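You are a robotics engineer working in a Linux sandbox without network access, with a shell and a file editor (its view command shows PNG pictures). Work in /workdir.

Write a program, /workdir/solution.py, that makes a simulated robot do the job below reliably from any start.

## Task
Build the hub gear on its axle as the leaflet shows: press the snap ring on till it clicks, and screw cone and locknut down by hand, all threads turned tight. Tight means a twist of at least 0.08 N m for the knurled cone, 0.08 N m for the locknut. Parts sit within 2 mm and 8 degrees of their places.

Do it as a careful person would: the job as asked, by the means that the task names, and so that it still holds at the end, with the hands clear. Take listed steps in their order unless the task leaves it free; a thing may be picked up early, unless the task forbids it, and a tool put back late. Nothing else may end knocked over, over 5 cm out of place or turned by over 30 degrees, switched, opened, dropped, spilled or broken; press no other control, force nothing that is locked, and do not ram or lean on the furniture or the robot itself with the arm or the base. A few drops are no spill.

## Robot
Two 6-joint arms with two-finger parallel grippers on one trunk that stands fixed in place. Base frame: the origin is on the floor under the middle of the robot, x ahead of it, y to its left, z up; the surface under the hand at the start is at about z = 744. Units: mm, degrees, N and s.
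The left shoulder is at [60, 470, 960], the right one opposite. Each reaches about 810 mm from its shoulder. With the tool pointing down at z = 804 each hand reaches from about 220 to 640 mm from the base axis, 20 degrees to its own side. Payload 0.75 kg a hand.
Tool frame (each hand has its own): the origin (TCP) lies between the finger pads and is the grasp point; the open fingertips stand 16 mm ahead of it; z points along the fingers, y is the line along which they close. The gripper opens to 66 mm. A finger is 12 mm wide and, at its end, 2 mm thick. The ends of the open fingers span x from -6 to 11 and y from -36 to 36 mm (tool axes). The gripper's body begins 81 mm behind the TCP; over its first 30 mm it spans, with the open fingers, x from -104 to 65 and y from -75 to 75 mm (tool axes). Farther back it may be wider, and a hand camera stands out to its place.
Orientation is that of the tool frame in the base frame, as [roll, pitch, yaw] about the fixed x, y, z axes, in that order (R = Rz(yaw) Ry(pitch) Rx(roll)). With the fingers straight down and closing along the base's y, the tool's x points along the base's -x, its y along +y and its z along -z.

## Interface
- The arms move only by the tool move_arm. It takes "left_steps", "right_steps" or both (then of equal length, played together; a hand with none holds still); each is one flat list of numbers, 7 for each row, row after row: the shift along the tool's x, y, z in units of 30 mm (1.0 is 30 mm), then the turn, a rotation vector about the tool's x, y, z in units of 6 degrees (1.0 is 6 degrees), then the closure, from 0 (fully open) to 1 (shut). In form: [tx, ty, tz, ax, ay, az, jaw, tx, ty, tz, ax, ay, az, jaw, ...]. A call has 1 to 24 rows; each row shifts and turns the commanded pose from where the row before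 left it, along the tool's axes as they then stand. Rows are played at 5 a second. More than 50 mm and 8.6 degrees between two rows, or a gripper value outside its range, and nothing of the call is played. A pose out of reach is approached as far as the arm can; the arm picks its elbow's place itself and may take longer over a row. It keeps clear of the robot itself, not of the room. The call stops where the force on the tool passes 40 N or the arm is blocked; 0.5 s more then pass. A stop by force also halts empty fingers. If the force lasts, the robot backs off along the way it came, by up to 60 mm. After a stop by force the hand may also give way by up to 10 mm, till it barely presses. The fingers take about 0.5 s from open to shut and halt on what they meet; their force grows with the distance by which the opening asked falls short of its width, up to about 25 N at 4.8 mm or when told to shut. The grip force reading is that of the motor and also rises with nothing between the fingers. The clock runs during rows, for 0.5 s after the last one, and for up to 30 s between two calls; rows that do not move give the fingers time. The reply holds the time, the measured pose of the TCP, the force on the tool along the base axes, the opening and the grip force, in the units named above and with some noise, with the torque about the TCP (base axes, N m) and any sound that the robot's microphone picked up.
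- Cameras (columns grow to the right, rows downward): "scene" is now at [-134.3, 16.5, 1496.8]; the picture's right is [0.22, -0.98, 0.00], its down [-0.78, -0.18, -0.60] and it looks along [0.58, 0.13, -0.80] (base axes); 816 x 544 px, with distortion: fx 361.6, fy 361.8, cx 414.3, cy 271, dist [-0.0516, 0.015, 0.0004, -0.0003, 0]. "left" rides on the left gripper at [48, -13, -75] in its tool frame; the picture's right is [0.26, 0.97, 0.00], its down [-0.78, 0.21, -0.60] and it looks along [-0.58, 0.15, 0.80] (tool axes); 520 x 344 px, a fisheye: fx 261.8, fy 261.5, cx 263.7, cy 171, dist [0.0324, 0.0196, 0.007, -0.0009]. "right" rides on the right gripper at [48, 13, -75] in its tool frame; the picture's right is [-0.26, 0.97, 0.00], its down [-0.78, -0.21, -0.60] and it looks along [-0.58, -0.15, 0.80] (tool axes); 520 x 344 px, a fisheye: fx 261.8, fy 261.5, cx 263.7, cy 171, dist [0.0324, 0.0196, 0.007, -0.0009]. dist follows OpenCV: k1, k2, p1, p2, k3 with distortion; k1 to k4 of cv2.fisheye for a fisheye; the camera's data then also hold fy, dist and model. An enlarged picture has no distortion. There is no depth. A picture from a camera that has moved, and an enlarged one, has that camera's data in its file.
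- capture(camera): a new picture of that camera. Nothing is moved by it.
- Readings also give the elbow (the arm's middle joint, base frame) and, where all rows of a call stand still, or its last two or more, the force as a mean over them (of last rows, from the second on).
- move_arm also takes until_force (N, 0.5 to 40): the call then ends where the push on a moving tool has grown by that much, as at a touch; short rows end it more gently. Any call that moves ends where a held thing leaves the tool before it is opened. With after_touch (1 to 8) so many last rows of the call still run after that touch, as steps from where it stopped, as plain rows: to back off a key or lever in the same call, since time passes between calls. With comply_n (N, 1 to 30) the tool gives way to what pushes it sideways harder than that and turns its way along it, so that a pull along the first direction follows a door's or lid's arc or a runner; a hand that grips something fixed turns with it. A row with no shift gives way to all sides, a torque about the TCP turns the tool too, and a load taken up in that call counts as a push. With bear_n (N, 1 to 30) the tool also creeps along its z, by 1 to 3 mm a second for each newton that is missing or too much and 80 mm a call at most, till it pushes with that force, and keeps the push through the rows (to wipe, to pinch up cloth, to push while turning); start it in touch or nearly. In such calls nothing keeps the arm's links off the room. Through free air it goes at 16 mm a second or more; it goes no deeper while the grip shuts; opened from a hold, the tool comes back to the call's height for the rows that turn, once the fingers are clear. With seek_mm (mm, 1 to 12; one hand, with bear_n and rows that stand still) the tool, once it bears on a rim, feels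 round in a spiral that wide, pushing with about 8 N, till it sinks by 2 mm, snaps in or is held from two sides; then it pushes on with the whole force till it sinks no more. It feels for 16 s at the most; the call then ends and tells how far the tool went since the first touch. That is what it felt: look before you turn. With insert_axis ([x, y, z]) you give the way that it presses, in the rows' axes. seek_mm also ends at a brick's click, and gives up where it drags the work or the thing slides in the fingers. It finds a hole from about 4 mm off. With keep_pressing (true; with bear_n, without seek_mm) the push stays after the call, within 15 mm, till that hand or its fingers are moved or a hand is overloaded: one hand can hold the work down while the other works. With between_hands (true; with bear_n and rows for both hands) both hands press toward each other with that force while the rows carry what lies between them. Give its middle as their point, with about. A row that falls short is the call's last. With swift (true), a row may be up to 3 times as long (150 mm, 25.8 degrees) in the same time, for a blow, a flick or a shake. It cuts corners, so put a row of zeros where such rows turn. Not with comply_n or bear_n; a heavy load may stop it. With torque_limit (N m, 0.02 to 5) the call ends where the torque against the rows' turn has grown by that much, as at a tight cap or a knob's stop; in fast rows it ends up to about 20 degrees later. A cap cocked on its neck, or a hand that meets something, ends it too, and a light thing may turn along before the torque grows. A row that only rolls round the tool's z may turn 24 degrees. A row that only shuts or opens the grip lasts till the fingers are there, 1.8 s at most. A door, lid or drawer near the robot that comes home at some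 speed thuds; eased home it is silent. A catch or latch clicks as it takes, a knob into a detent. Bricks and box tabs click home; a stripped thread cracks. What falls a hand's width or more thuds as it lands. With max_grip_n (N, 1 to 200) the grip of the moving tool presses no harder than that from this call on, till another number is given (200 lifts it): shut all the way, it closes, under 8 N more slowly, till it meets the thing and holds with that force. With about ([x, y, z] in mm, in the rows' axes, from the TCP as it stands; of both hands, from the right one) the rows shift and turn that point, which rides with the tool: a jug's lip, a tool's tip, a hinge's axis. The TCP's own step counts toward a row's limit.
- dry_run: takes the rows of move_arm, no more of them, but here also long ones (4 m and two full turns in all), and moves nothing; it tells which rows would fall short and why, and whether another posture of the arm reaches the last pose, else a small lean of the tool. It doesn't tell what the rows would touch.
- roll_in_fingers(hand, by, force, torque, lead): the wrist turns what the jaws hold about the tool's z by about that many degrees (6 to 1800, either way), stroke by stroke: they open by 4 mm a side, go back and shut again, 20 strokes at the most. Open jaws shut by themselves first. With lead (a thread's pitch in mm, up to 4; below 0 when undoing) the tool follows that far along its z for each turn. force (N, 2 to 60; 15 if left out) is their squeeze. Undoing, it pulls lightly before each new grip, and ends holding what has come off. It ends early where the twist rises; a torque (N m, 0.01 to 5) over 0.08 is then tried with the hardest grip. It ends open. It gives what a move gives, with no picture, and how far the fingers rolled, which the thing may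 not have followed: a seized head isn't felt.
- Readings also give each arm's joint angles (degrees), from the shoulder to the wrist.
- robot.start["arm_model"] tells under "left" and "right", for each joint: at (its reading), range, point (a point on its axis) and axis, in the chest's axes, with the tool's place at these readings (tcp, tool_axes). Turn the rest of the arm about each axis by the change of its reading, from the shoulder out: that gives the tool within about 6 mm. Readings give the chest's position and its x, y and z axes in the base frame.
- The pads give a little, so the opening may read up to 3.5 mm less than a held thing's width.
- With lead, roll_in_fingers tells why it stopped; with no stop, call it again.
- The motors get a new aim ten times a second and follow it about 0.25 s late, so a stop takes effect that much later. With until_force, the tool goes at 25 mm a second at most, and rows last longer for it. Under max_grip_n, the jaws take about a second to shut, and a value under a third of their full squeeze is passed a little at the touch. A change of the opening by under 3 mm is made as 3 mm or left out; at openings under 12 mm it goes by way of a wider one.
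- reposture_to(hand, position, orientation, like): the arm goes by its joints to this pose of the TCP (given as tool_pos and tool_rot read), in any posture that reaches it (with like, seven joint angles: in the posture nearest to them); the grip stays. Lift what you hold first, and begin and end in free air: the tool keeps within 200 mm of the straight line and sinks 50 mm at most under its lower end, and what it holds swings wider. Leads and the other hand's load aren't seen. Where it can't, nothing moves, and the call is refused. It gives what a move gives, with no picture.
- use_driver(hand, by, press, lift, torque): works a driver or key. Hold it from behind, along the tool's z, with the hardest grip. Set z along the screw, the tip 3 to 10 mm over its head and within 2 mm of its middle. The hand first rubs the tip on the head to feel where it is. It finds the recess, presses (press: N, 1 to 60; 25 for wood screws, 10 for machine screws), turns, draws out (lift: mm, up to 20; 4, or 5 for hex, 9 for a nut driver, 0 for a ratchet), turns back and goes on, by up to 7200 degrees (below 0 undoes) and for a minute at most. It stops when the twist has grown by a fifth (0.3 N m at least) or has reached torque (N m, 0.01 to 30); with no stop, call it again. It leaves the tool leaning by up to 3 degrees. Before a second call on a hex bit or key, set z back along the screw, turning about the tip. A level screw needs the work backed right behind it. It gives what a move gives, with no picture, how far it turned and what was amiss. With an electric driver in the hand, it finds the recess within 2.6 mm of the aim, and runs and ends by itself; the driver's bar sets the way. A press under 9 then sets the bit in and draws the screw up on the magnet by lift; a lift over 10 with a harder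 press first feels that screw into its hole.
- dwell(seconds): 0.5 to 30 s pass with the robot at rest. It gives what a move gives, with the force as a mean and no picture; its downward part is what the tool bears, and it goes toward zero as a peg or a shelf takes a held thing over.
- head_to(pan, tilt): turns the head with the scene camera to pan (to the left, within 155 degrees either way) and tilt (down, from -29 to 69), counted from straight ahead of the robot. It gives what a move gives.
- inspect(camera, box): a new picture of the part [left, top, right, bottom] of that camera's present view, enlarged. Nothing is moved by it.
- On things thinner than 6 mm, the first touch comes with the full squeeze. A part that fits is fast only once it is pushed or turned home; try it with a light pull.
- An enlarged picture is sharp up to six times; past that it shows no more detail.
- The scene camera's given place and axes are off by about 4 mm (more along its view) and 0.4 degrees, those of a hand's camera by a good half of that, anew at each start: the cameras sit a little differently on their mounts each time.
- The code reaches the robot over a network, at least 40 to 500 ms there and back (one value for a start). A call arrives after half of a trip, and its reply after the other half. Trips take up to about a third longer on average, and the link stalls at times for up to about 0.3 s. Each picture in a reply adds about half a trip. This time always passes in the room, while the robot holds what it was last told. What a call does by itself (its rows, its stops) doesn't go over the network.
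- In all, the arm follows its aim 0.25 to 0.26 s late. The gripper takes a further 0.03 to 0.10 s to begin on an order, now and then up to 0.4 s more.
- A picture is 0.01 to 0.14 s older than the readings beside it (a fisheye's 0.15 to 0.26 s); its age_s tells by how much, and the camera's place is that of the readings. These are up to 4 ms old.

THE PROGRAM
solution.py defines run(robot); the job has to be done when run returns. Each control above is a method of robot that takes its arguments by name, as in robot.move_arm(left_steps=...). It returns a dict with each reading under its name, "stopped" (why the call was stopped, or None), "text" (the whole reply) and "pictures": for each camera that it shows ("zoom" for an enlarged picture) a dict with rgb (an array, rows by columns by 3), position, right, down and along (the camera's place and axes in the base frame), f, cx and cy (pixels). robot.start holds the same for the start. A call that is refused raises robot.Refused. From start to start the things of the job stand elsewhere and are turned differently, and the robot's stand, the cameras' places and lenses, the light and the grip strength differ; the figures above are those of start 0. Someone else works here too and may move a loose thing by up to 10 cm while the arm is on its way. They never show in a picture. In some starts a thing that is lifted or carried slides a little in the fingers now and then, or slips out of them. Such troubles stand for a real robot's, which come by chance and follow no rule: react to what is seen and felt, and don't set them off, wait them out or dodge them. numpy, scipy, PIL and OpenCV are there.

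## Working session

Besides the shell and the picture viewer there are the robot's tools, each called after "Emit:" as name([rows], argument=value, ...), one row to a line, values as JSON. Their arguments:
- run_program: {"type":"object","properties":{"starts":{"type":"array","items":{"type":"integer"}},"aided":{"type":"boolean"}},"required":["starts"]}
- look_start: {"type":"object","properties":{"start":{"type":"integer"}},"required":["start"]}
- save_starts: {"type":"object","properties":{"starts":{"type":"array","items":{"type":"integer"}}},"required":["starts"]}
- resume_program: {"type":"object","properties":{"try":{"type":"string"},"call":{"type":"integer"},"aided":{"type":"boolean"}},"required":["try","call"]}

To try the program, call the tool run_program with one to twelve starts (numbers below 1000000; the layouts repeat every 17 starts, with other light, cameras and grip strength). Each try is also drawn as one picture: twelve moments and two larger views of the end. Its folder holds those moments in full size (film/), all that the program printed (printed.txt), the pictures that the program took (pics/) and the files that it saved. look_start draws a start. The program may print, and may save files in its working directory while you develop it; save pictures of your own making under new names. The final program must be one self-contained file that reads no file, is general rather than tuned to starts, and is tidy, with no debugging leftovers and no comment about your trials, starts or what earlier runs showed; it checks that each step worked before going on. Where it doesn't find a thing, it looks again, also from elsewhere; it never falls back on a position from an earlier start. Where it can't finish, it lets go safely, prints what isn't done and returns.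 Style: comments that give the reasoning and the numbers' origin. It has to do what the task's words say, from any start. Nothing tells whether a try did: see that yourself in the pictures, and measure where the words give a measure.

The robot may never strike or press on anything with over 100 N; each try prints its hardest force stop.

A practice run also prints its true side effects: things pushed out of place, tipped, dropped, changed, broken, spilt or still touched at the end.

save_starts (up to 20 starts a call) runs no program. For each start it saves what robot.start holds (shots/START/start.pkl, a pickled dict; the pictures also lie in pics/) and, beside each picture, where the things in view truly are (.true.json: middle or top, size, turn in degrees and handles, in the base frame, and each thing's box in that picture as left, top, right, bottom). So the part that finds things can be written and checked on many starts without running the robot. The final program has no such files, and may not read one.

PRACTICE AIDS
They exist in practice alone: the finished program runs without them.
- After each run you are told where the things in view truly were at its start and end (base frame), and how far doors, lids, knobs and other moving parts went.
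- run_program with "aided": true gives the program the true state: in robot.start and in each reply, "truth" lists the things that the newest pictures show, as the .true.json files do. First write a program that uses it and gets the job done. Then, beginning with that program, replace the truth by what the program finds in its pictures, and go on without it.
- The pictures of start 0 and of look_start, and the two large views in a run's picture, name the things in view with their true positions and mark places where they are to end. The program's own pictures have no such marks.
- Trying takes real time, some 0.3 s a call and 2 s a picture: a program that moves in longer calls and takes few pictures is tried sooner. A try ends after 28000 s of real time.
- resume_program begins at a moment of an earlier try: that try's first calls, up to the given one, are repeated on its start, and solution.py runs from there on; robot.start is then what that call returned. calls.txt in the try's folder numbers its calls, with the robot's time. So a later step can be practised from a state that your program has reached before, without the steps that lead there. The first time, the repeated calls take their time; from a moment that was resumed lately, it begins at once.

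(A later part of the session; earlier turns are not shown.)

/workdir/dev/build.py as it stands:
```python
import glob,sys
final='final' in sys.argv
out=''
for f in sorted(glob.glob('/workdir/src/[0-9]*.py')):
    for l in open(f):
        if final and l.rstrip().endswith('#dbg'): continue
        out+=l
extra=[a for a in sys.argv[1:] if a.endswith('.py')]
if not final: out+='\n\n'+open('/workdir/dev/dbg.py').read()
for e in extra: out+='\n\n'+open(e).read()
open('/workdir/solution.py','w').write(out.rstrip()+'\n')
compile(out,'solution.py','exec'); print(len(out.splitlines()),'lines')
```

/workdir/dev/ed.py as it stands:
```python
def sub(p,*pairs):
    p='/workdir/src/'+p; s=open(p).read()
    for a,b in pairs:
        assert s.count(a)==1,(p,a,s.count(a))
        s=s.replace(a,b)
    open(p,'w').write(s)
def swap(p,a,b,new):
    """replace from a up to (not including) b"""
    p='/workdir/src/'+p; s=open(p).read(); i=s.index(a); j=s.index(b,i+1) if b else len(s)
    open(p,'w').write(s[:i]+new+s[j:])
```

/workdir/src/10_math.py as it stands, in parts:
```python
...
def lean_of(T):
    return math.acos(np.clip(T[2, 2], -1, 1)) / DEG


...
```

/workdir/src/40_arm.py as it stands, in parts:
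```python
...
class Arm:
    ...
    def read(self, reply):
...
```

```bash
cd /workdir; cat src/30_shapes.py src/60_bench.py
```

```text
# ---------------------------------------------------------------------------------------------
# The kit. Sizes were measured in calibrated close-ups. A part's frame has its origin in the
# middle of its underside and z along its axis.
# ---------------------------------------------------------------------------------------------

AXLE_TOP, AXLE_RADIUS, SUN_TOP = 116.0, 4.75, 54.0
PIN_CIRCLE = 16.8
PAWL = np.array([(7.55, -3.34), (7.55, -0.61), (-4.41, 3.27), (-7.42, 1.98), (-7.42, -2.03), (-5.42, -3.34)])
POCKET = np.array([(7.8, 13.77), (7.8, 17.0), (-4.5, 21.0), (-7.81, 19.58), (-7.81, 15.21), (-5.64, 13.77)])
POCKET_RADIUS = 17.45        # where the pawl's outline has equal play on all sides of the pocket
PLATE = 1  # the tag of the edges on the stand's base plate


def rectangle(a, b):
    return np.array([[a, b], [-a, b], [-a, -b], [a, -b]], float)


def teeth(count, root, tip, root_width, tip_width, phase=0.0):
    corners = ((root, -root_width), (tip, -tip_width), (tip, tip_width), (root, root_width))
    return np.array([polar(r, phase + k * 360 / count + w / 2 / r / DEG)[:2]
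                     for k in range(count) for r, w in corners])


def axle_shape():
    s = Shape().outline(rectangle(31.84, 31.84), 3.9, PLATE, 2).prism(rectangle(31.84, 31.84), 0, 3.9)
    for corner in rectangle(25, 25):
        s.circle(3.96, 5.05, corner, PLATE)
    s.prism(rectangle(13.9, 17.8), 0, 24).circle(13.1, 25.8, tag=PLATE).tube(0, 13.1, 23, 25.8)
    s.circle(9.35, 43).barrel(9.35, 29, 43).tube(0, 9.35, 24, 43)
    s.outline(teeth(21, 7.6, 9.28, 1.78, 0.86, -90), SUN_TOP, step=1.2).tube(0, 9.1, 43, SUN_TOP)
    s.barrel(4.68, 57, 92).tube(0, 4.68, 43, AXLE_TOP - 0.9)
    return s.circle(4.08, AXLE_TOP, step=0.6).barrel(4.74, 97, 114)


def cage_shape():
    s = Shape().circle(15.35, 5).circle(9.63, 5).circle(15.35, 1.46).circle(9.63, 1.46).tube(9.63, 15.35, 1.46, 5)
    for k in range(10):
        s.circle(2.27, 5, polar(12.5, 36 * k)[:2], tag=1)
    return s


def carrier_shape():
    s = Shape().circle(28.89, 9.7).circle(9.7, 10).circle(28.89, 0.5).circle(9.7, 0.5)
    s.barrel(28.89, 1, 9).tube(9.7, 28.89, 0.5, 10)
    for k in range(3):
        s.circle(3.13, 10, polar(PIN_CIRCLE, 90 + 120 * k)[:2], step=0.5)
    return s


def pin_shape():
    s = Shape().circle(2.11, 20).circle(3.02, 19).circle(3.02, 0.9).circle(2.11, 0).barrel(3.02, 1, 19)
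    return s.tube(0, 3.02, 0.9, 19).tube(0, 2.11, 0, 20)


def planet_shape():
    s = Shape().circle(3.82, 10, step=0.5).circle(3.2, 9.37).tube(3.2, 8.4, 0, 9.37).tube(3.82, 7.3, 0, 10)
    return s.outline(teeth(21, 7.45, 8.54, 1.66, 1.3), 10, tag=1, step=0.6).barrel(9.08, 1, 9, tag=1)


def gear_ring_shape():
    s = Shape().circle(29, 17).circle(29, 0.5).barrel(29, 1, 16).circle(24, 22).circle(24, 17)
    s.circle(11.3, 22).circle(11.3, 17).circle(5.92, 17).tube(5.92, 29, 0.5, 17).tube(11.3, 24, 10, 22)
    return s.outline(POCKET, 22, step=0.5).outline(-POCKET, 22, step=0.5)


def pawl_shape():
    after = unit(np.roll(PAWL, -1, 0) - PAWL) @ [[0, 1], [-1, 0]]
    before = np.roll(after, 1, 0)
    face = PAWL + 0.4 * (after + before) / (1 + (after * before).sum(1))[:, None]  # inside its bevel
    s = Shape().outline(face, 13, step=0.6).outline(PAWL, 12.55, step=0.6).outline(PAWL, 0.83, step=0.7)
    for x, y in PAWL:
        s.line([x, y, 1], [x, y, 12.3])
    return s.block([(*corner, z) for corners, z in ((PAWL, 0.83), (PAWL, 12.55), (face, 13)) for corner in corners])


def clutch_shape():
    s = Shape().circle(4.96, 12, step=0.6).circle(11.04, 0.86).barrel(11.04, 1, 8).tube(4.96, 11.04, 0.86, 8).tube(4.96, 7.53, 0, 12)
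    for a in range(0, 360, 90):
        R = rot_z(a)
        s.circle(11.04, 12, span=(a - 15, a + 15), step=0.6).circle(7.53, 12, span=(a + 26, a + 64), step=0.6)
        s.circle(11.04, 8.05, span=(a + 18, a + 72), step=0.6)
        s.prism([(R @ [x, y, 0])[:2] for x in (6, 10.5) for y in (-3.17, 3.17)], 1, 12)
        for y in (-3.17, 3.17):
            s.line(R @ [7, y, 12], R @ [10.5, y, 12], step=0.5).line(R @ [10.57, y, 12], R @ [10.57, y, 8.2], step=0.7)
    return s


def ball_ring_shape():
    s = Shape().circle(29, 15.8).circle(29, 0.5).barrel(29, 1, 15).circle(21, 18).circle(16.5, 18)
    return s.circle(16.1, 15).circle(9.55, 15).tube(9.55, 29, 0.5, 15).tube(16.5, 21, 10, 18)


def driver_shape():
    s = Shape().circle(4.92, 22, step=0.6).circle(21.06, 12).circle(21.06, 8).barrel(17.25, 12.5, 20.5)
    s.tube(4.9, 21.06, 8, 12).tube(4.9, 15, 0, 22).tube(4.9, 17.25, 12, 21)
    for a in (90, 210, 330):
        R = rot_z(a)
        s.circle(16.35, 22, span=(a + 13, a + 107)).circle(17.25, 21.1, span=(a + 13, a + 107))
        s.circle(17.25, 12, span=(a + 13, a + 107)).line(R @ [15.09, -3.25, 22], R @ [15.09, 3.25, 22], step=0.4)
        for y in (-3.25, 3.25):
            s.line(R @ [15.09, y, 22], R @ [16, y, 22], step=0.3).line(R @ [16.97, y, 21], R @ [16.97, y, 12.5], step=0.8)
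    return s


def dust_ring_shape():
    return Shape().circle(27, 3).circle(17.34, 3).circle(27, 0).tube(17.34, 27, 0, 3)


def sprocket_shape():
    s = Shape().tube(17.55, 22.67, 0, 3)
    for k in range(13):
        R, between = rot_z(180 + k * 360 / 13), rot_z(180 + (k + 0.5) * 360 / 13)
        s.line(R @ [29.2, -1.83, 3], R @ [29.2, 1.83, 3], step=0.8).line(between @ [22.67, -0.8, 3], between @ [22.67, 0.8, 3])
        s.prism([(R @ [x, side * y, 0])[:2] for x, y in ((22, 2.9), (29.2, 1.83)) for side in (-1, 1)], 0, 3)
        for side in (-1, 1):
            s.line(R @ [29.2, side * 1.83, 3], R @ [24.78, side * 2.54, 3], step=0.8)
    for a in (90, 210, 330):
        R = rot_z(a)
        s.circle(17.55, 3, span=(a + 10, a + 110)).line(R @ [15.45, -2.77, 3], R @ [15.45, 2.77, 3], step=0.3)
        for y in (-2.77, 2.77):
            s.line(R @ [15.45, y, 3], R @ [17.2, y, 3], step=0.3)
    return s


def snap_ring_shape():
    return Shape().circle(17.57, 2.8).circle(20.15, 2.8).circle(17.52, 0.55).circle(20.24, 0.55).tube(17.57, 20.15, 0.55, 2.8)


def cone_shape():
    s = Shape().circle(11.86, 9).circle(5.39, 9, step=0.6).circle(4.97, 8.56)
    return s.circle(12.16, 1.4).barrel(12.21, 2, 8).tube(4.97, 11.86, 1.4, 8.56).tube(5.39, 11.86, 1.4, 9)


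def nut_shape():
    corners = np.array([polar(9.87, 60 * k)[:2] for k in range(6)])
    s = Shape().circle(5.76, 8, step=0.6).circle(4.97, 7.25).outline(corners, 0.4).tube(4.97, 8.54, 0.4, 7.25)
    for k, (x, y) in enumerate(corners):
        R = rot_z(60 * k + 30)
        s.line([x, y, 1], [x, y, 7], step=0.7).line(R @ [8.54, -2.3, 8], R @ [8.54, 2.3, 8], step=0.5)
        s.circle(8.86, 8, span=(60 * k - 13, 60 * k + 13), step=0.6)
        s.prism([(R @ [u, v, 0])[:2] for u, v in ((6, 3.4), (6, -3.4), (8.54, 4.9), (8.54, -4.9))], 0.4, 7.3)
    return s


class Grip:
    """The hand's bearing in the part's frame, the width between the fingers, the point between
    them, and by how much the line along which they close slopes."""

    def __init__(self, bearing, width, point=(0, 0), slope=0):
        self.bearing, self.width, self.point, self.slope = bearing, width, point, slope


def all_round(width, count=60, first=0.0):
    return [Grip(first + k * 360 / count, width) for k in range(count)]


class Kind:
    """A kind of part.
    period: its look repeats every so many degrees about its axis (0: it is round).
    turn: it may be built in turned by any multiple of this.
    face: the ring (inner radius, outer radius, height) that shows its tone from above.
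    tip: how high over its underside the fingers end when they hold it.
    posts: upright cylinders (x, y, radius, top) that hold it, for keeping clear of it.
    falls: the attitudes in which it can lie when it has toppled."""

    def __init__(self, name, count, shape, radius, height, period, turn, tone, face, tip, grips, posts=None, falls=(),
                 corners=None):
        self.name, self.count, self.shape, self.radius, self.height = name, count, shape, radius, height
        self.period, self.turn, self.tone, self.face, self.tip, self.grips = period, turn, tone, face, tip, grips
        self.posts, self.falls = np.array(posts or [(0, 0, radius, height)], float), falls
        if corners is None:
            bore = min(tube[0] for tube in shape.tubes)
            corners = [polar(r, a)[:2] for r in (radius, bore) for a in range(0, 360, 15)]
        self.rims = np.array([(x, y, z) for x, y in corners for z in (0, height)])

    def middle(self, T):
        return apply(T, [0, 0, self.height / 2])

    def lowest(self, T):
        return apply(T, self.rims)[:, 2].min()


ON_SIDE, ON_HEAD = rot([90, 0, 0]), rot([180, 0, 0])
AXLE = axle_shape()
CAGE = Kind("ball cage", 2, cage_shape(), 15.4, 6, 36, 36, "brass", (10, 15, 5), 1.5, all_round(30.7))
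CARRIER = Kind("planet carrier", 1, carrier_shape(), 29, 10, 120, 120, "black", (11, 28, 10), 3, all_round(58),
               falls=[ON_SIDE, ON_HEAD])
PIN = Kind("planet pin", 3, pin_shape(), 3, 20, 0, 6, "steel", (0, 2.6, 20), 12.5, all_round(6), falls=[ON_SIDE])
PLANET = Kind("planet gear", 3, planet_shape(), 9.1, 10, 360 / 21, 6, "steel", (4, 8, 10), 3.3, all_round(17),
              falls=[ON_SIDE])
GEAR_RING = Kind("gear ring", 1, gear_ring_shape(), 29, 22, 180, 180, "blue", (12, 28, 19), 8, all_round(58),
                 [(0, 0, 29, 17), (0, 0, 24, 22)], [ON_SIDE, ON_HEAD])
# Only the first two grips, square on its ends, take a pawl into its pocket. The others serve to
# move it: on its sides, along its back (which slants by 18 degrees) when it lies on that, or
# sloping where the axle is in the way. From a sloping grip it squares up to the pads.
PAWL_GRIPS = ([Grip(bearing, 14.95, (0, -1.3)) for bearing in (90, 270)]
              + [Grip(bearing, 6.5, (-3, -0.1)) for bearing in (0, 180)]
              + [Grip(bearing, 15.9, (0, -1.3)) for bearing in (72, 252)]
              + [Grip(bearing, 16, (0, -1.3), slope) for slope in (-22, 22) for bearing in (90, 270)])
PAWL_KIND = Kind("pawl", 2, pawl_shape(), 8.2, 13, 360, 360, "black", (0, 4, 8), 7.6, PAWL_GRIPS,
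                 [(-4.3, -0.1, 3.7, 13), (0, -0.8, 3.2, 13), (5, -1.7, 3, 13)],
                 [ON_SIDE, ON_SIDE.T @ rot_z(18), ON_HEAD], PAWL)
CLUTCH = Kind("bronze clutch", 1, clutch_shape(), 11, 12, 90, 90, "bronze", (5.5, 10.5, 10), 4.7, all_round(22),
              falls=[ON_SIDE, ON_HEAD])
BALL_RING = Kind("ball ring", 1, ball_ring_shape(), 29, 18, 0, 6, "steel", (11, 28, 16), 7, all_round(58),
                 [(0, 0, 29, 16), (0, 0, 21, 18)], [ON_SIDE, ON_HEAD])
DRIVER = Kind("sprocket driver", 1, driver_shape(), 21, 22, 120, 120, "steel", (6, 17, 21), 14.3, all_round(34.4),
              [(0, 0, 21, 12), (0, 0, 17.2, 22)], [ON_SIDE, ON_HEAD])
DUST_RING = Kind("dust ring", 1, dust_ring_shape(), 27, 3, 0, 6, "black", (18, 26.5, 3), -0.7, all_round(54))
# With 13 teeth, each finger meets a tooth only where the grip lies a quarter of a pitch off one.
SPROCKET = Kind("three-lug sprocket", 1, sprocket_shape(), 29, 3, 360, 120, "steel", (17.5, 24, 3), -0.7,
                all_round(57, 26, 90 + 90 / 13))
SNAP_RING = Kind("snap ring", 1, snap_ring_shape(), 20.25, 3, 0, 6, "brass", (17.6, 20.2, 2.5), -0.7, all_round(40.6))
CONE = Kind("knurled cone", 1, cone_shape(), 12.2, 9, 0, 6, "blue", (5.5, 11.8, 9), 3.6, all_round(24.3), falls=[ON_SIDE])
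NUT = Kind("locknut", 1, nut_shape(), 9.8, 8, 60, 60, "steel", (5.7, 8.8, 8), 3, all_round(17, 6, 30), falls=[ON_SIDE])
KINDS = (CAGE, CARRIER, PIN, PLANET, GEAR_RING, PAWL_KIND, CLUTCH, BALL_RING, DRIVER, DUST_RING, SPROCKET,
         SNAP_RING, CONE, NUT)

# The kit's mat is one piece with the axle stand and the pegs that parts are laid out on. In the
# axle's frame: its extent in x and y, and for each peg the kind it is for, x, y, the radius and
# height of its seat, and the radius and height of its stub.
MAT = ((-183, 143), (-197, 197))
PEGS = [(CAGE, -98, 168, 13.5, 6, 9.3, 9), (CAGE, -98, 105, 13.5, 6, 9.3, 9), (CARRIER, -23, 118, 14, 4, 9.3, 9),
        (PIN, -160, 170, 8.5, 4, 0, 0), (PIN, -160, 127, 8.5, 4, 0, 0), (PIN, -160, 83.5, 8.5, 4, 0, 0),
        (PLANET, -161, 32, 6.3, 4, 2.7, 9), (PLANET, -161, -18, 6.3, 4, 2.7, 9), (PLANET, -161, -68, 6.3, 4, 2.7, 9),
        (CLUTCH, -98, 41.5, 8, 4, 4.3, 9), (CONE, -98, -22, 9, 4, 4.3, 9), (NUT, -98, -84, 7, 4, 4.3, 9),
        (DRIVER, -26, -112, 8.5, 4, 4.3, 12), (DUST_RING, 59, -165, 21, 8, 16.8, 11),
        (SPROCKET, 105, -70, 21, 10, 14.7, 13), (SNAP_RING, -98, -160, 18, 10, 17.2, 12.5)]

PADS = np.array([3.65, 0.0, 16.0])  # midway between the middles of the 10 mm wide fingertips (tool frame)


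def fingers_shape(width):
    """Both fingers at this opening, with the edges that their own camera shows cleanly. They are
    toed in by 5.5 degrees, so they grip with their very ends."""
    s = Shape()
    for side in (-1, 1):
        end, middle, root = (np.array([[x, side * (width / 2 + y), z] for x, y in corners]) for z, corners in (
            (16, ((-1.4, 0), (8.7, 0), (8.7, 1), (-1.4, 1))),
            (-30, ((-17.9, 4.4), (24.1, 4.4), (17.6, 22.6), (-17.9, 19.6))),
            (-50, ((-24.5, 6.4), (34, 6.4), (28, 28), (-24.5, 28)))))
        s.block(np.vstack([end, middle])).block(np.vstack([middle, root])).line(end[0], end[1], step=0.5)
        for k in (0, 2):
            s.line(end[k], end[k] + 0.8 * (middle[k] - end[k]), step=0.7)
    return s


# ---------------------------------------------------------------------------------------------
# The bench as it is known, and the choice of grips that keep the hand clear of all that is on it.
# ---------------------------------------------------------------------------------------------

TILTS = np.arange(-178, 180, 6)  # of the hand in the part's frame; the large ones are for toppled parts
MOST_LEAN = 51  # beyond this the hand's camera or its motor would meet the mat
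PLATFORM = (180, 838)  # the front edge (x) and top (z) of the plate that the arms stand on
AXLE_POSTS = [(0, 0, 44, 5), (0, 0, 22.6, 24), (0, 0, 13.1, 25.5), (0, 0, 9.4, SUN_TOP), (0, 0, AXLE_RADIUS, AXLE_TOP)]


@cache
def hand_points(width):
    """Points on the outside of the hand at this opening (tool frame), from its outlines in pictures."""
    points = []
    levels = np.array([(-74, -22, 24, 8, 28), (-48, -26, 34, 6.6, 28), (-30, -18, 24, 4.4, 24), (0, -8, 13.4, 1.5, 10),
                       (16.2, -1.4, 8.7, 0, 1.6)])
    for z in (16.2, 14, 11, 8, 4, 0, -5, -10, -16, -23, -30, -39, -48, -60, -72):
        x0, x1, inner, outer = (np.interp(z, levels[:, 0], levels[:, k]) for k in range(1, 5))
        for y in (inner, outer):
            points += [(x, side * (width / 2 + y), z) for x in np.linspace(x0, x1, int((x1 - x0) / 6) + 3) for side in (-1, 1)]
    for xs, ys, z in (((-22, 22), (-77, 77), -75), ((37, 70), (-24, 24), -65), ((70, 70), (-24, 24), -90),
                      ((-110, -45), (-25, 25), -90), ((-110, -110), (-25, 25), -130)):
        points += [(x, y, z) for x in np.arange(xs[0], xs[1] + 1, 11) for y in np.arange(ys[0], ys[1] + 1, 9.6)]
    return np.array(points)


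def opening_for(width, gap=5.0):
    """Below 12 mm the jaws would go by way of a wider opening anyway."""
    return float(np.clip(width + 2 * gap, 14, OPENING))


def grip_pose(kind, grip, tilt):
    """The tool's pose in the part's frame. A tilted finger is put on with its lower corner, the
    more so on a thin part."""
    R = hand_rotation(grip.bearing, tilt, 0, grip.slope)
    corner = np.clip(tilt / 10, -2.5, 2.5) * (1.4 if kind.height < 4 else abs(tilt) < 30)
    return pose([*grip.point, kind.tip] - R @ (PADS + [corner, 0, 0]), R)


@cache
def grip_poses(kind):
    return np.array([[grip_pose(kind, grip, tilt) for tilt in TILTS] for grip in kind.grips])


class Part:
    def __init__(self, kind):
        self.kind, self.T, self.seat = kind, None, None  # no pose while it is held or lost

    @property
    def built(self):
        return self.seat is not None


class Bench:
    def __init__(self, axle):
        self.axle = axle
        self.parts = [Part(kind) for kind in KINDS for _ in range(kind.count)]

    def known(self, but=None):
        return [p for p in self.parts if p.T is not None and p is not but]

    def family(self, part):
        """A part with all that is built onto it."""
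        return [part] + [p for other in self.known() if other.built and other.seat.host is part for p in self.family(other)]

    def move(self, part, T):
        change = T @ inverse(part.T)
        for member in self.family(part):
            member.T = change @ member.T

    def hiders(self, view, point, radius, but=()):
        """The things that may stand between a camera and what lies within a radius of a point."""
        eye = view.camera[:3, 3]

        def near(middle, size):
            t = np.clip((middle - eye) @ (point - eye) / norm(point - eye) ** 2, 0, 1)
            return norm(eye + t * (point - eye) - middle) < size + radius

        things = [(p.kind.shape, p.T, 0.3) for p in self.known()
                  if p not in but and near(p.T[:3, 3], p.kind.radius + p.kind.height)]
        return things + [(AXLE, self.axle, 0.3)] * bool(near(apply(self.axle, [0, 0, 50]), 75))

    def posts(self, but=None):
        rows = [(*apply(self.axle, [x, y, 0])[:2], r, self.axle[2, 3] + top) for x, y, r, top in AXLE_POSTS]
        for _, x, y, radius, seat, stub, top in PEGS:
            at = apply(self.axle, [x, y, 0])
            rows += [(*at[:2], radius, at[2] + seat), (*at[:2], stub, at[2] + top)]
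        for p in self.known(but):
            slope, rise = math.sin(lean_of(p.T) * DEG), abs(p.T[2, 2])
            for x, y, r, top in p.kind.posts:
                at = apply(p.T, [x, y, top / 2])
                rows.append((*at[:2], r + top / 2 * slope + 1.5 * (not p.built), at[2] + top / 2 * rise + r * slope))
        return np.array(rows)

    def clearance(self, points, but=None):
        """For each set of points, its least distance from anything. Grazing a top does less harm than
        running into a side, and heights are known well, so a mm above a top counts as three."""
        points = np.asarray(points, np.float32)
        local = (points - self.axle[:3, 3]) @ self.axle[:3, :3]
        x, y, z = np.moveaxis(local, -1, 0)
        least = 2 * z + 1
        least = np.minimum(least, (165 + 0.55 * z - x) / 1.15)  # the leaflets lean back by 30 degrees
        least = np.minimum(least, np.maximum(y - MAT[1][0] + 30, z - 25))  # the other kit, to the right
        least = np.minimum(least, np.maximum(points[..., 0] - PLATFORM[0], points[..., 2] - PLATFORM[1]))
        low, high = points.reshape(-1, 3).min(0) - 10, points.reshape(-1, 3).max(0) + 10
        for px, py, r, top in self.posts(but):
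            if low[0] - r < px < high[0] + r and low[1] - r < py < high[1] + r and top > low[2]:
                near = points[..., 2] < top + 5
                p = points[near]
                least[near] = np.minimum(least[near], np.maximum(np.hypot(p[:, 0] - px, p[:, 1] - py) - r, 2 * (p[:, 2] - top) + 1))
        return least.min(-1)

    def inside(self, kind, T):
        """Whether a part at T would lie in the room that a known thing takes up."""
        points = apply(T, kind.shape.edges(1e4 * UP)[0])
        return any(shape.holds(apply(inverse(place), points)).mean() > 0.2 or
                   shape is kind.shape and norm((place - T)[:3, 3]) < 4 for shape, place in
                   [(AXLE, self.axle)] + [(p.kind.shape, p.T) for p in self.known()])

    def over_axle(self, tools):
        """For tool poses, whether the axle would reach into the wrist or the gripper's motor."""
        axle = apply(self.axle, [[0, 0, z] for z in range(60, int(AXLE_TOP) + 9, 8)])
        x, y, z = np.moveaxis((axle - tools[..., None, :3, 3]) @ tools[..., :3, :3], -1, 0)
        return ((z < -90) & (np.abs(y) < 40) & (x < 60) & (x > np.where(z < -140, -55, -118))).any(-1)

    def grip_costs(self, arms, part, T, rise=40.0, lifts=(0, 2.5), gap=5.0, care=1.0):
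        """How bad each (arm, grip, tilt) is for a part that stands at T, and by how much the hand
        has to stay higher for it. The hand has to be able to rise straight up from there."""
        kind = part.kind
        tools = shifted(T, max(0, self.axle[2, 3] - kind.lowest(T)) * UP) @ grip_poses(kind)
        lean = np.arccos(np.clip(-tools[..., 2, 2], -1, 1)) / DEG
        risen = tools + pose([0, 0, rise]) - np.eye(4)
        rooms = np.array([np.minimum(arm.room(tools), arm.room(risen)) for arm in arms])
        cost, lift = np.full(tools.shape[:2], np.inf), np.zeros(tools.shape[:2])
        widths = np.array([grip.width for grip in kind.grips])[:, None]
        # The fingers close about level, or they would wring the part.
        slopes = np.abs(np.arcsin(tools[..., 2, 1]) / DEG) - np.array([abs(grip.slope) for grip in kind.grips])[:, None]
        for width in np.unique(widths):
            use = (rooms.max(0) > 0) & (widths == width) & (lean < MOST_LEAN) & (slopes < 25) & ~self.over_axle(tools)
            if not use.any():
                continue
            hand = np.vstack([hand_points(width), hand_points(opening_for(width, gap))[:140]])
            cloud = hand @ np.swapaxes(tools[use][:, :3, :3], 1, 2) + tools[use][:, None, :3, 3]
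            for height in lifts:
                clear = self.clearance(cloud + height * UP, part)
                new = np.where(clear > 1, 5 / np.clip(clear, 1, 10) + 0.25 * height, np.inf)
                lift[use] = np.where(new < cost[use], height, lift[use])
                cost[use] = np.minimum(new, cost[use])
        # The axle should not stand between the camera and the part.
        sight, to_axle = (tools @ pose([48, 0, -75]))[..., :2, 3] - T[:2, 3], self.axle[:2, 3] - T[:2, 3]
        along = np.clip((sight @ to_axle) / (sight ** 2).sum(-1), 0, 0.6)[..., None]
        hidden = (np.linalg.norm(along * sight - to_axle, axis=-1) < 11) & (norm(to_axle) > 11)
        # A stretched arm lands less precisely: to 0.3 mm at an elbow angle of 70, to 1 mm at 35.
        stretch = np.array([np.nan_to_num(75 - joints(arm.side, tools)[..., 2]).clip(0) / 30 for arm in arms])
        cost = cost + 8 / (np.clip(rooms, 0, 30) + 3) + (lean / 31) ** 2 + 8 * np.abs(tools[..., 2, 1])
        return np.where(rooms > 0, cost + care * (stretch ** 2 + hidden) / 2, np.inf), lift

    def free_spots(self, part):
        """Places on the mat where a part can be laid, each with the room around it."""
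        spots = level_grid(self.axle, *(np.add(span, (1, -1) * np.array(part.kind.radius + 6)) for span in MAT), 0, 7)
        spots, posts = spots.reshape(-1, 3), self.posts(part)
        gaps = (np.linalg.norm(spots[:, None, :2] - posts[:, :2], axis=2) - posts[:, 2]).min(1) - part.kind.radius
        return [(spot, gap) for spot, gap in zip(spots, gaps) if gap > 4]
```

```bash
cd /workdir; cat src/80_handling.py
```

```text
# ---------------------------------------------------------------------------------------------
# Picking parts up and putting them in their places. Each arm keeps an error of its own of some
# tenths of a mm, so the hand that does a job measures both the part and the place with its camera.
# ---------------------------------------------------------------------------------------------

class Fitter(Planner):
    def sight(self, arm, part, T, margin):
        """A close-up of a part at T, with what may hide it."""
        kind = part.kind
        middle = kind.middle(T)
        view = arm.look(middle, math.hypot(kind.radius, kind.height / 2) + margin)
        if view is None:
            raise Trouble(f"the {kind.name} is out of the camera's view")
        hiders = self.bench.hiders(view, middle, kind.radius, self.bench.family(part))
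        return view, hiders + ([arm.fingers(0.1)] if part is arm.part else arm.hiders(0.8))

    def see_loose(self, arm, part):
        kind, floor = part.kind, self.bench.axle[2, 3]
        view, hiders = self.sight(arm, part, part.T, 14)
        if lean_of(part.T) < 30 and part.T[2, 3] < floor + 16:
            T = locate(view, kind, part.T[:3, 3], self.bench.axle, hiders, 8, 3)
            T = refine([(view, hiders)], kind.shape, T, spread(3, 3, 6, 0.7 + lean_of(T) / 10), reaches=(6, 4, 3, 2)).T
            T = by_lugs(view, kind, T, hiders)
        else:
            T = lock_on(view, kind.shape, twists(kind, part.T, 4), 2, hiders, spread(1, 1.5, 3, 0.7))
        score = agreement(view, kind.shape, T, hiders)
        if kind is PIN and lean_of(T) > 75:
            score, T = lying_pin([(view, hiders)], kind.middle(part.T), [kind.middle(part.T)[2] - kind.radius], 12)
            T = T if T[:3, 2] @ part.T[:3, 2] > 0 else T @ pose([0, 0, kind.height], ON_HEAD)
        elif score < 0.62:
            _, merit, other = locate_fallen([(view, hiders)], kind, kind.middle(part.T), [kind.lowest(part.T)], 10)
            T, score = (other, merit) if merit > score + 0.05 else (T, score)
        show('far ' + kind.name, view, [(kind.shape, T, hiders)], f'{score:.2f}')  #dbg
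        print(f'    loose {kind.name} score {score:.2f} lean {lean_of(T):.0f}', pose_step(T, part.T)[:3], T[:3, 3])  #dbg
        dump('loose', arm, view, kind, T, hiders, self.bench.axle[2, 3])  #dbg
        if score < 0.42:
            self.forget(part, f"the {kind.name} is not where it was")
        part.T = T

    def see_held(self, arm):
        """Measure how the part lies in the fingers; it may have slid."""
        kind, expected = arm.part.kind, arm.tool @ arm.held
        view, hiders = self.sight(arm, arm.part, expected, 6)
        if arm.width < 3:
            raise Trouble(f"the {kind.name} has slipped out of the hand")
        T = lock_on(view, kind.shape, twists(kind, expected, 3), 1.5, hiders, spread(1, 1.2, 4, 0.6))
        # The flat ends of a pawl tend to square up to the pads.
        pads, line, ends = apply(arm.tool, PADS), arm.tool[:3, 1], expected[:3, 0]
        starts = [expected] + [turned(expected, np.cross(ends, line) / (ends @ line) / DEG, pads)] * bool(
            kind is PAWL_KIND and 0.8 < abs(ends @ line) < 0.995)
        # Between the pads it can sink and swing about the line along which they close.
        swung = [turned(guess, angle * line, pads)
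                 for start in starts for guess in twists(kind, start, 8, 1.2) for angle in (0, -5, 5, -10, 10)]
        T = likeliest(view, kind.shape, T, [lock_on(view, kind.shape, [shifted(guess, -sunk * UP) for guess in swung], 2.5,
                                                    hiders, spread(1.5, 2.5, 4, 1.2)) for sunk in (0, 3, 6, 9)], hiders)
        score = agreement(view, kind.shape, T, hiders)
        show('held ' + kind.name, view, [(kind.shape, T, hiders)], f'{score:.2f}')  #dbg
        print(f'    held {kind.name} score {score:.2f} w {arm.width}', pose_step(inverse(arm.tool) @ T, arm.held))  #dbg
        dump('held', arm, view, kind, T, hiders, expected[2, 3])  #dbg
        if score < 0.3:
            raise Trouble(f"the {kind.name} does not lie in the hand as it should")
        arm.held = inverse(arm.tool) @ T

    def see_stand(self, arm):
        axle = self.bench.axle
        view = arm.look(apply(axle, [[x, y, 0] for x, y in rectangle(32, 32)] + [[0, 0, AXLE_TOP]]), 4)
        if view is None:
            return axle
        hiders = [(p.kind.shape, p.T, 0.7) for p in self.bench.known() if p.built] + arm.hiders(1.5)
        T = lock_on(view, AXLE, [axle], 4, hiders, spread(1, 0.22, 0.3, 0.6))
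        show('stand', view, [(AXLE, T, hiders)], f'{agreement(view, AXLE, T, hiders):.2f}')  #dbg
        print(f'    stand {agreement(view, AXLE, T, hiders):.2f} n {len(matches(view, AXLE, T, hiders))}', pose_step(T, axle))  #dbg
        return T if agreement(view, AXLE, T, hiders) > 0.45 else axle

    def see_built(self, arm, part):
        """Measure a part that sits on the axle, with all that it bears: it has some play there and
        may have turned. A far turn is believed only if it fits clearly better."""
        kind, shape = part.kind, Shape()
        for member in self.bench.family(part):
            shape.add(member.kind.shape, inverse(part.T) @ member.T)
        view, hiders = self.sight(arm, part, part.T, 4)
        expected = pose(self.seat_pose(part.seat)[:3, 3], rot_z(yaw_of(part.T)))
        T, other = (lock_on(view, shape, twists(kind, expected, span, step), 3, hiders, spread(1, 0.3, 3, 0.5), expected)
                    for span, step in ((8, 1), (90, 1.3)))
        if evidence(view, shape, other, hiders) > evidence(view, shape, T, hiders) + 20:
            T = other
        score = agreement(view, shape, T, hiders)  #dbg
        dump('built', arm, view, kind, T, hiders, expected[2, 3])  #dbg
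        show('built ' + kind.name, view, [(shape, T, hiders)], f'{score:.2f}')  #dbg
        print(f'    built {kind.name} score {score:.2f}', pose_step(T, self.seat_pose(part.seat)))  #dbg
        self.bench.move(part, T)
        return T

    def see_host(self, arm, seat):
        if not seat.mouth:
            return self.bench.axle
        return self.see_stand(arm) if seat.host is None else self.see_built(arm, seat.host)

    def see_over(self, arm, part, T, span, twist=9):
        """The pose of a part that is expected at T or up to a span higher, or None if it is not seen."""
        kind = part.kind
        view, hiders = self.sight(arm, part, shifted(T, span / 2 * UP), 3 + span / 2)
        guesses = [shifted(guess, height * UP) for guess in twists(kind, T, twist) for height in np.arange(0, span + 1, 2)]
        seen = lock_on(view, kind.shape, guesses, 3, hiders, spread(0.7, 2, 4, 3), T)
        score = agreement(view, kind.shape, seen, hiders)
        show('check ' + kind.name, view, [(kind.shape, seen, hiders)], f'{score:.2f}')  #dbg
        print(f'    check {kind.name} score {score:.2f}', pose_step(seen, T))  #dbg
        dump('check', arm, view, kind, seen, hiders, T[2, 3])  #dbg
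        return seen if score > 0.45 else None

    def way_in(self, arm, goal, width):
        """The line along which the hand, with what it holds, best comes down to a pose."""
        lines, costs = zip(*arm.slants(goal))
        steps = np.array([[height * line for height in (7, 14, RUN_UP)] for line in lines])
        clear = self.bench.clearance(apply(goal, arm.outline(width)) + steps[:, :, None]).min(1)
        return lines[np.argmin(costs + 6 / np.clip(clear, 0.1, 6))]

    def hover(self, plan):
        """Go over a part with the fingers as far out of the camera's way as there is room for."""
        kind = plan.part.kind
        T = shifted(plan.tool, max(RUN_UP, kind.height - kind.tip + 20) * UP)
        widths = np.linspace(OPENING, opening_for(plan.grip.width), 8)
        self.take(plan.arm)
        self.travel(plan.arm, T, max(widths, key=lambda w: min(self.bench.clearance(apply(T, hand_points(w))), 7)))

    def grasp(self, plan):
        """Come down over a part with open fingers and shut them on it. For a part that lies flat on
        the mat, they go on till they touch that."""
        arm, part, width = plan.arm, plan.part, plan.grip.width
        grounded = apply(plan.tool, hand_points(width))[:, 2].min() < self.bench.axle[2, 3] + 0.5
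        allowed = 2.5 if grounded else min(1.8, (part.kind.height - part.kind.tip) / 3)
        for leniency in (1, 1, 1.3, 1.6):
            arm.opening = opening_for(width)
            arm.approach(plan.tool, PADS, self.way_in(arm, plan.tool, arm.opening), 1.5 * grounded)
            miss = apply(arm.tool, PADS) - apply(plan.tool, PADS)
            print('    shut: miss', miss, 'grounded' * bool(grounded))  #dbg
            if norm(miss[:2]) < 2 * leniency and -3 * leniency < miss[2] < allowed * leniency:
                arm.send([], 0, rest=1)
                break
            arm.go([arm.q] + arm.line(shifted(plan.tool, RUN_UP * UP), arm.tool, 6))
        print(f'    shut: width {arm.width} of {width}')  #dbg
        # The pads give, so the opening reads about 1 mm less than the part is wide.
        if abs(arm.width + 1 - width) > 2:
            arm.go([arm.q], opening_for(width), rest=3)
            arm.rise(30)
            raise Trouble(f"the fingers did not get hold of the {part.kind.name}")
        arm.held = inverse(arm.tool) @ part.T
        arm.held[1, 3] -= apply(arm.held, [*plan.grip.point, part.kind.tip])[1]

    def pick(self, plan):
        """Take a loose part. The close look may call for another grip, and that for another look.
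        Returns the plan as it was carried out, or None if the part lies so otherwise that it fails."""
        part, kind = plan.part, plan.part.kind
        for firmness in (1, 2, 4, 8):
            self.hover(plan)
            before, tool = plan, plan.tool
            self.see_loose(plan.arm, part)
            # A round part's yaw is arbitrary, so the grips are compared by where they put the hand.
            turn = unlikeness(part.T @ grip_poses(kind), tool)
            other = np.array([0.6 * (arm is not plan.arm) + np.minimum(25 * turn, 0.6) for arm in self.arms])
            plan = self.match(part, self.bench.grip_costs(self.arms, part, part.T)[0] + firmness * other, plan.seat)
            if plan.cost > before.cost + 4 + firmness:
                return None
            change = pose_step(plan.tool, tool)
            if plan.arm is before.arm and norm(change[3:]) < 25 and norm(change[:3]) < 10:
                break
        else:
            return None
        print(f'  pick {kind.name} {plan.arm.side} cost {plan.cost:.1f} b {plan.grip.bearing:.0f} tilt {plan.tilt} turn {plan.turn} lift {plan.lift:.1f} slope {plan.grip.slope}')  #dbg
        self.grasp(plan)
        plan.arm.part, part.T = part, None
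        plan.arm.rise(25, rest=2)
        self.see_held(plan.arm)
        plan.grip = kind.grips[kind.grips.index(plan.grip) % 2] if plan.grip.slope else plan.grip
        return plan

    def aim(self, plan, host=None):
        """The tool pose that has the held part in its seat. One that has tipped far in the fingers
        can only be set down on the mat, as it hangs."""
        kind, seat, askew = plan.part.kind, plan.seat, plan.hold @ plan.arm.held
        T = (self.seat_pose(seat) if host is None else host @ seat.local) @ pose(rotation=rot_z(plan.turn))
        if lean_of(askew) > 14 and seat.mouth:
            raise Trouble(f"the {kind.name} has tipped in the fingers")
        spun = T @ pose(rotation=rot_z(yaw_of(askew)))
        if not seat.mouth:
            T = settled(kind, (T @ askew if lean_of(askew) > 14 else spun)[:3, :3], kind.middle(T), kind.lowest(T))
        elif kind.turn < 10:
            T = spun
        return T @ inverse(plan.arm.held)

    def sink(self, arm, goal, point, lag, beyond):
        """Go straight down to a pose, aiming so far beyond it. The soft arm pushes with about 1.3 N for
        each mm that it falls behind, so it gives up at a lag. Returns by how much it misses the pose."""
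        miss = apply(arm.tool, point) - apply(goal, point)
        height = miss[2]
        trace = []  #dbg
        while True:
            trace.append((height, miss[2] - height))  #dbg
            step = min(lag - max(miss[2] - height, 0), max(miss[2] + 0.3, height + beyond), 4.5)
            if step < 1:
                print('    sink', *[f'{h:.0f}:{l:.1f}' for h, l in trace], miss[:2])  #dbg
                return miss
            arm.shift(-step * UP)
            height, miss = height - step, apply(arm.tool, point) - apply(goal, point)

    def insert(self, plan):
        """Bring the held part into its seat; where it lands on the rim, look again and try again.
        Returns the pose of the seat."""
        arm, seat, name = plan.arm, plan.seat, plan.part.kind.name
        lift = plan.lift * bool(seat.mouth)  # on the mat, the fingers may as well touch
        # Parts that go beside the axle first come down a little farther from it.
        away = (self.seat_pose(seat) - self.bench.axle)[:3, 3] * [1, 1, 0]
        away = 4 * unit(away) * (10 < norm(away) < 25)
        self.travel(arm, shifted(self.aim(plan), (seat.mouth + RUN_UP) * UP + away))
        # If two tries at the place as it is seen miss, the next ones go round it.
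        for attempt, aside in enumerate([0 * UP] * 2 + [polar(r, 144 * k + 40 * r) for r in (0.8, 1.5) for k in range(5)]):
            self.see_held(arm)
            host = self.see_host(arm, seat)
            goal, point, leeway = self.aim(plan, host), arm.held[:3, 3], attempt / 8
            entry = shifted(goal, max(seat.mouth, lift + 1) * UP)
            arm.approach(shifted(entry, aside), point, self.way_in(arm, entry, arm.width), 1.0)
            miss = self.sink(arm, shifted(goal, lift * UP), point, 4.5 + attempt // 4 * 1.5, 0 if lift else 2.5)
            print(f'    attempt {attempt}: above {miss[2]:.1f} lift {lift:.1f} mouth {seat.mouth:.0f}')  #dbg
            if not seat.mouth and miss[2] < 3 + plan.lift + attempt:
                return host @ seat.local
            # A part that is let go before it has entered has to hang right over its place.
            guided = miss[2] + lift < seat.mouth - 2.2
            if seat.mouth and miss[2] < 1.6 + leeway and (guided or norm(miss[:2]) < 0.8 + leeway):
                # If it has met a rim, it may have been pushed up through the fingers instead.
                self.see_held(arm)
                if (arm.tool @ arm.held)[2, 3] < apply(arm.tool, point)[2] + 1.5:
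                    return host @ seat.local
            arm.go([arm.q] + arm.line(shifted(goal, (seat.mouth + RUN_UP) * UP), arm.tool, 6), rest=2)
        raise Trouble(f"the {name} does not go into its place")

    def let_go(self, arm, width):
        """Take the push off, open a little and rise."""
        arm.go([arm.q], rest=0)
        arm.send([], opening_for(width, 3), rest=1)
        arm.part = None
        arm.rise(30, rest=2)

    def sits(self, T, place):
        """The tolerance is 2 mm and 8 degrees; sideways, the play of the part's host adds to it."""
        return norm((T - place)[:2, 3]) < 2.6 and abs((T - place)[2, 3]) < 1.9 and lean_of(T) < 6

    def put(self, plan):
        """Set the held part down and see whether it sits. One that does not stays a loose part."""
        arm, part, seat = plan.arm, plan.part, plan.seat
        place = self.insert(plan)
        T = arm.tool @ arm.held
        R = rot_z(yaw_of(T)) if seat.mouth or lean_of(T) < 18 else T[:3, :3]
        part.T = pose(place[:3, 3], R) if seat.mouth else settled(part.kind, R, part.kind.middle(T), self.bench.axle[2, 3])
        self.let_go(arm, plan.grip.width)
        if not seat.mouth:
            return
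        for again in range(2):
            arm = again and self.visit(part.kind.middle(part.T), 140, [arm.camera[:3, 3]]) or arm
            seen = self.see_over(arm, part, shifted(part.T, -2 * UP), min(seat.mouth, 8) + 2)
            if seen is not None and self.sits(seen, place):
                part.T, part.seat = pose(place[:3, 3], rot_z(yaw_of(seen))), seat
                return
        print('NOT SEATED', part.kind.name)  #dbg
        part.T = seen
        if seen is None:
            raise Trouble(f"the {part.kind.name} is not seen in its place")
```

```bash
cd /workdir; python3 - <<'E'
exec(open('/workdir/dev/ed.py').read())
sub('60_bench.py',("""        return np.where(rooms > 0, cost + care""","""        # A toppled part tends to squirt out of a sloping grip, so that is its last resort.
        cost = cost + 20 * (lean_of(T) > 45) * np.array([grip.slope != 0 for grip in kind.grips])[:, None]
        return np.where(rooms > 0, cost + care"""))
E
python3 dev/build.py; cat src/85_fastening.py src/90_job.py
```

```text
2471 lines
# ---------------------------------------------------------------------------------------------
# Turning, pressing and screwing parts that sit on the axle.
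# ---------------------------------------------------------------------------------------------

PITCH = 1.0
THREADS = {CONE: 98.0, NUT: 107.0}  # the heights at which they come to bear
# The twist is read from the wrist's motor, whose friction adds up to 0.1 N m; 0.08 are asked for.
# A seated thread takes 0.007 N m a degree, so steps of 15 degrees end under 0.35 N m.
TIGHT = 0.19


class Fastener(Fitter):
    def stroke(self, plan, angle, push=0.0):
        """Swing the gripped part about its axis and let go. With a push it is on a thread, and goes
        in steps. Tells whether it came tight: the twist has to last over a further small step."""
        arm, start, axis = plan.arm, plan.arm.tool, plan.part.T[:3, 3]
        done, strained = 0.0, 0
        twists = []  #dbg
        while strained == 1 or not strained and done < abs(angle) - 1:
            step = 4 if strained else min(abs(angle) - done, 15 if push else 360)
            angles = np.sign(angle) * np.linspace(done, done + step, math.ceil(step / 7.6) + 1)[1:]
            path = [arm.readings_for(shifted(turned(start, a * UP, axis), bool(push) * a / 360 * PITCH * UP)) for a in angles]
            arm.send([arm.lead(arm.bearing_down(q, PADS, push)) for q in path], rest=0 if push else 1)
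            done, strained = done + step, (strained + 1) * (push and arm.twist > TIGHT)
            twists.append(arm.twist)  #dbg
        print('    twists', *np.round(twists, 2), 'w', arm.width, arm.heard, (apply(arm.tool, PADS) - apply(start, PADS)))  #dbg
        turn = wrap(yaw_of(arm.tool @ arm.held) - yaw_of(plan.part.T))
        self.bench.move(plan.part, plan.part.T @ pose(rotation=rot_z(turn)))
        self.let_go(arm, plan.grip.width)
        return strained == 2

    def plan_stroke(self, part, angle, lift=0):
        """The grip for the longest easy stroke, up to an angle, on a part that sits on the axle."""
        kind = part.kind
        costs = worst = self.bench.grip_costs(self.arms, part, part.T, RUN_UP, (lift,), gap=4, care=0.5)[0]
        step, best = math.copysign(360 / len(kind.grips), angle), None
        for k in range(1, math.ceil(angle / step - 0.01) + 1):
            worst = np.maximum(worst, np.roll(costs, -k * int(np.sign(angle)), 1))
            a, g, t = np.unravel_index(worst.argmin(), worst.shape)
            if best and worst[a, g, t] > costs.min() + 1.5:
                break
            best = Plan(worst[a, g, t], self.arms[a], part, kind.grips[g], TILTS[t], turn=step * min(k, angle / step))
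        if best.cost == np.inf:
            raise Trouble(f"no hand can reach the {kind.name}")
        print(f'  stroke {kind.name} {best.arm.side} by {best.turn:.0f} tilt {best.tilt} cost {best.cost:.1f}')  #dbg
        return best

    def turn(self, part, yaw):
        """Turn a part that sits on the axle to a yaw."""
        for _ in range(6):
            if abs(wrap(yaw - yaw_of(part.T))) < 3:
                return
            plan = self.plan_stroke(part, wrap(yaw - yaw_of(part.T)))
            self.hover(plan)
            self.see_built(plan.arm, part)
            self.grasp(plan)
            self.stroke(plan, plan.turn)
            self.see_built(plan.arm, part)

    def clicked(self):
        return any(sound in arm.heard for arm in self.arms for sound in ("snap", "click"))

    def press_home(self, ring):
        """Push the snap ring down with both fingertips till it clicks; that takes about 21 N."""
        plan = self.plan_stroke(ring, 6, lift=4)
        arm, T = plan.arm, self.seat_pose(ring.seat)
        for _ in range(3):
            if self.clicked():
                return
            self.hover(plan)
            seen = self.see_over(arm, ring, shifted(T, -2 * UP), 6)
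            if seen is None:
                raise Trouble("the snap ring is not on the driver")
            # The lower corners of the fingertips go on the wire's crest, clear of the driver's wall.
            corners, R = PADS + [np.clip(plan.tilt / 2, -5, 5), 0, 0], plan.tool[:3, :3]
            goal = pose(seen[:3, 3] + (SNAP_RING.height + 0.2) * UP - R @ corners, R)
            arm.opening = 37
            arm.approach(goal, corners, self.way_in(arm, goal, arm.opening))
            touch = arm.q
            for force in range(4, 33, 4):
                arm.send([arm.lead(arm.bearing_down(touch, corners, force))], rest=2)
                print('    press', force, apply(arm.tool, corners) - apply(goal, corners), arm.reply[arm.side + '_ft_force'], arm.heard)  #dbg
                if self.clicked():
                    break
            arm.go([arm.q])
            arm.rise(30)
        if not self.clicked():
            raise Trouble("the snap ring does not click")

    def see_on_thread(self, arm, part):
        """Measure how far down a threaded part is. Returns how far it has still to go."""
        home = self.bench.axle[2, 3] + THREADS[part.kind]
        low = pose([*self.bench.axle[:2, 3], max(home - 1, part.T[2, 3] - 3)], part.T[:3, :3])
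        seen = self.see_over(arm, part, low, 6, 30)
        if seen is None:
            raise Trouble(f"the {part.kind.name} is not seen on the thread")
        part.T = pose(seen[:3, 3], rot_z(yaw_of(seen)))
        return seen[2, 3] - home

    def screw_down(self, part):
        """Run a threaded part down clockwise, stroke by stroke, till it is tight at its height."""
        kind, turns = part.kind, 0.0
        while turns < 16:
            plan = self.plan_stroke(part, -300)
            self.hover(plan)
            left = self.see_on_thread(plan.arm, part)
            self.grasp(plan)
            tight = self.stroke(plan, plan.turn, push=2.0)
            turns -= plan.turn / 360
            print(f'    left {left:.1f} turns {turns:.1f} tight {tight}')  #dbg
            if tight and self.see_on_thread(plan.arm, part) < 1.8:
                return
        raise Trouble(f"the {kind.name} does not come tight")


# ---------------------------------------------------------------------------------------------
# The job, in the leaflet's order.
# ---------------------------------------------------------------------------------------------

class Job(Fastener):
    def top(self, kind):
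        return [p for p in self.bench.parts if p.kind is kind and p.built][-1]

    def on_axle(self, height, mouth=AXLE_TOP, drop=2.0):
        """A seat around the axle, turned as the leaflet draws it."""
        return [Seat(None, pose([0, 0, height], rot_z(-90)), mouth - height, drop)]

    def on(self, kind, point, mouth, drop, yaws=(0,)):
        """Seats at a point of a built part, repeated at these angles about its axis."""
        return [Seat(self.top(kind), pose(rotation=rot_z(yaw)) @ pose(point), mouth, drop) for yaw in yaws]

    def steps(self):
        """Each kind of part with its seats; heights were measured on the kit."""
        yield CAGE, self.on_axle(29, 53, 4)
        yield CARRIER, self.on_axle(35, SUN_TOP)
        yield PIN, self.on(CARRIER, [0, PIN_CIRCLE, 3], 7, 3, (0, 120, 240))
        yield PLANET, self.on(CARRIER, [0, PIN_CIRCLE, 10], 13, 4, (0, 120, 240))
        yield GEAR_RING, self.on_axle(45)
        yield PAWL_KIND, self.on(GEAR_RING, [0, POCKET_RADIUS, 17], 5, 1, (0, 180))
        yield CLUTCH, self.on_axle(62)
        yield BALL_RING, self.on(GEAR_RING, [0, 0, 17], 13, 2)
        yield CAGE, self.on(BALL_RING, [0, 0, 16], 5, 3)
        yield DRIVER, self.on_axle(76)
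        yield DUST_RING, self.on(DRIVER, [0, 0, 12], 10, 2)
        yield SPROCKET, self.on(DRIVER, [0, 0, 15], 7, 2)
        # The last three come to rest short of their places: on the catch, and on the thread's start.
        yield SNAP_RING, self.on(DRIVER, [0, 0, 20], 2.2, 1.5)
        yield CONE, self.on_axle(104)
        yield NUT, self.on_axle(113, drop=0)

    def ease(self, part, seat):
        """The hand can hardly reach over the axle into the carrier's far hole, so the carrier is
        turned by a third, which leaves it standing as before."""
        host, start = seat.host, seat.host.T
        yaws = [-90 + 120 * (round((yaw_of(start) + 90) / 120) + k) for k in (-1, 1)]
        costs = []
        for yaw in yaws:
            self.bench.move(host, pose(start[:3, 3], rot_z(yaw)))
            costs.append(self.rate_seat(part, seat))
        self.bench.move(host, start)
        self.turn(host, yaws[np.argmin(costs)])
        self.rate_seat(part, seat)

    def fill(self, kind, seats):
        """Get one more part into one of these free seats, or a step nearer to it."""
        parts = [p for p in self.bench.known() if p.kind is kind and not p.built]
        if not parts:
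            raise Trouble(f"no {kind.name} is to be seen")
        for part, seat in product(parts, seats):
            if self.sits(part.T, self.seat_pose(seat)):
                part.seat = seat
                return
        costs = [self.rate_seat(parts[0], seat) for seat in seats]
        if kind in (PIN, PLANET) and min(costs) > 5:
            self.ease(parts[0], seats[np.argmin(costs)])
        plan = self.pick(self.choose(parts, seats))
        if plan is not None:
            self.put(plan)

    def lay_down(self, arm):
        """Put what the hand holds on a free place of the mat, as level as the hand can hold it there."""
        part = arm.part
        turn = unlikeness(grip_poses(part.kind), inverse(arm.held))
        costs = np.array([np.where((other is arm) & (turn < 0.5), 60 * turn, np.inf) for other in self.arms])
        plans = [self.match(part, costs, seat) for seat in self.stopovers(part, [arm], bool(part.kind.falls))]
        plans = sorted((plan for plan in plans if plan.cost < np.inf), key=lambda plan: plan.cost)
        if not plans:
            raise Trouble(f"there is no place to lay the {part.kind.name} down")
        self.put(plans[0])

    def free_hands(self):
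        for arm in self.arms:
            arm.send([], rest=2)
            if arm.part is not None and arm.width > 3:
                self.lay_down(arm)
            if arm.part is None and arm.opening == 0:
                self.let_go(arm, arm.width)
            arm.part = None
            self.travel(arm, self.raised(arm, arm.wanted))
            arm.jump(self.raised(arm, arm.wanted, CRUISE + 20))
            self.park(arm)

    def fasten(self, part):
        if part.kind is SNAP_RING:
            self.press_home(part)
        elif part.kind in THREADS:
            self.screw_down(part)

    def build(self, kind, seats):
        """One step of the leaflet. After any trouble, the hands are freed and the bench is looked over."""
        upset = False
        for arm in self.arms:
            arm.heard = ""
        for _ in range(14 + 6 * len(seats)):
            try:
                if upset:
                    self.free_hands()
                    self.survey()
                upset, free = False, [seat for seat in seats if all(p.seat is not seat for p in self.bench.parts)]
                if not free:
                    return self.fasten(self.top(kind))
                self.fill(kind, free)
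                checkpoint(self.robot, self, f'{sum(p.built for p in self.bench.parts):02d}_{self.robot.n}')  #dbg
            except (Trouble, self.robot.Refused) as trouble:
                print(f"Trouble: {trouble}.")
                checkpoint(self.robot, self, f't_{self.robot.n}')  #dbg
                upset = True
        raise Trouble(f"the {kind.name} could not be fitted")


def run(robot):
    robot = Counted(robot)  #dbg
    job = Job(robot)
    try:
        job.start()
        checkpoint(robot, job, '00')  #dbg
        for kind, seats in job.steps():
            job.build(kind, seats)
        print("Done: the hub is built, the snap ring has clicked, and cone and locknut are tight.")
    except (Trouble, robot.Refused) as trouble:
        print(f"Not done: {trouble}, so this and all later steps of the leaflet are left.")
    except Exception:  #dbg
        import traceback; print('Not done: crash'); print(traceback.format_exc()); return  #dbg
    try:
        job.free_hands()
    except (Trouble, robot.Refused) as trouble:
        print(f"Not done: the hands are not back at rest, since {trouble}.")
```

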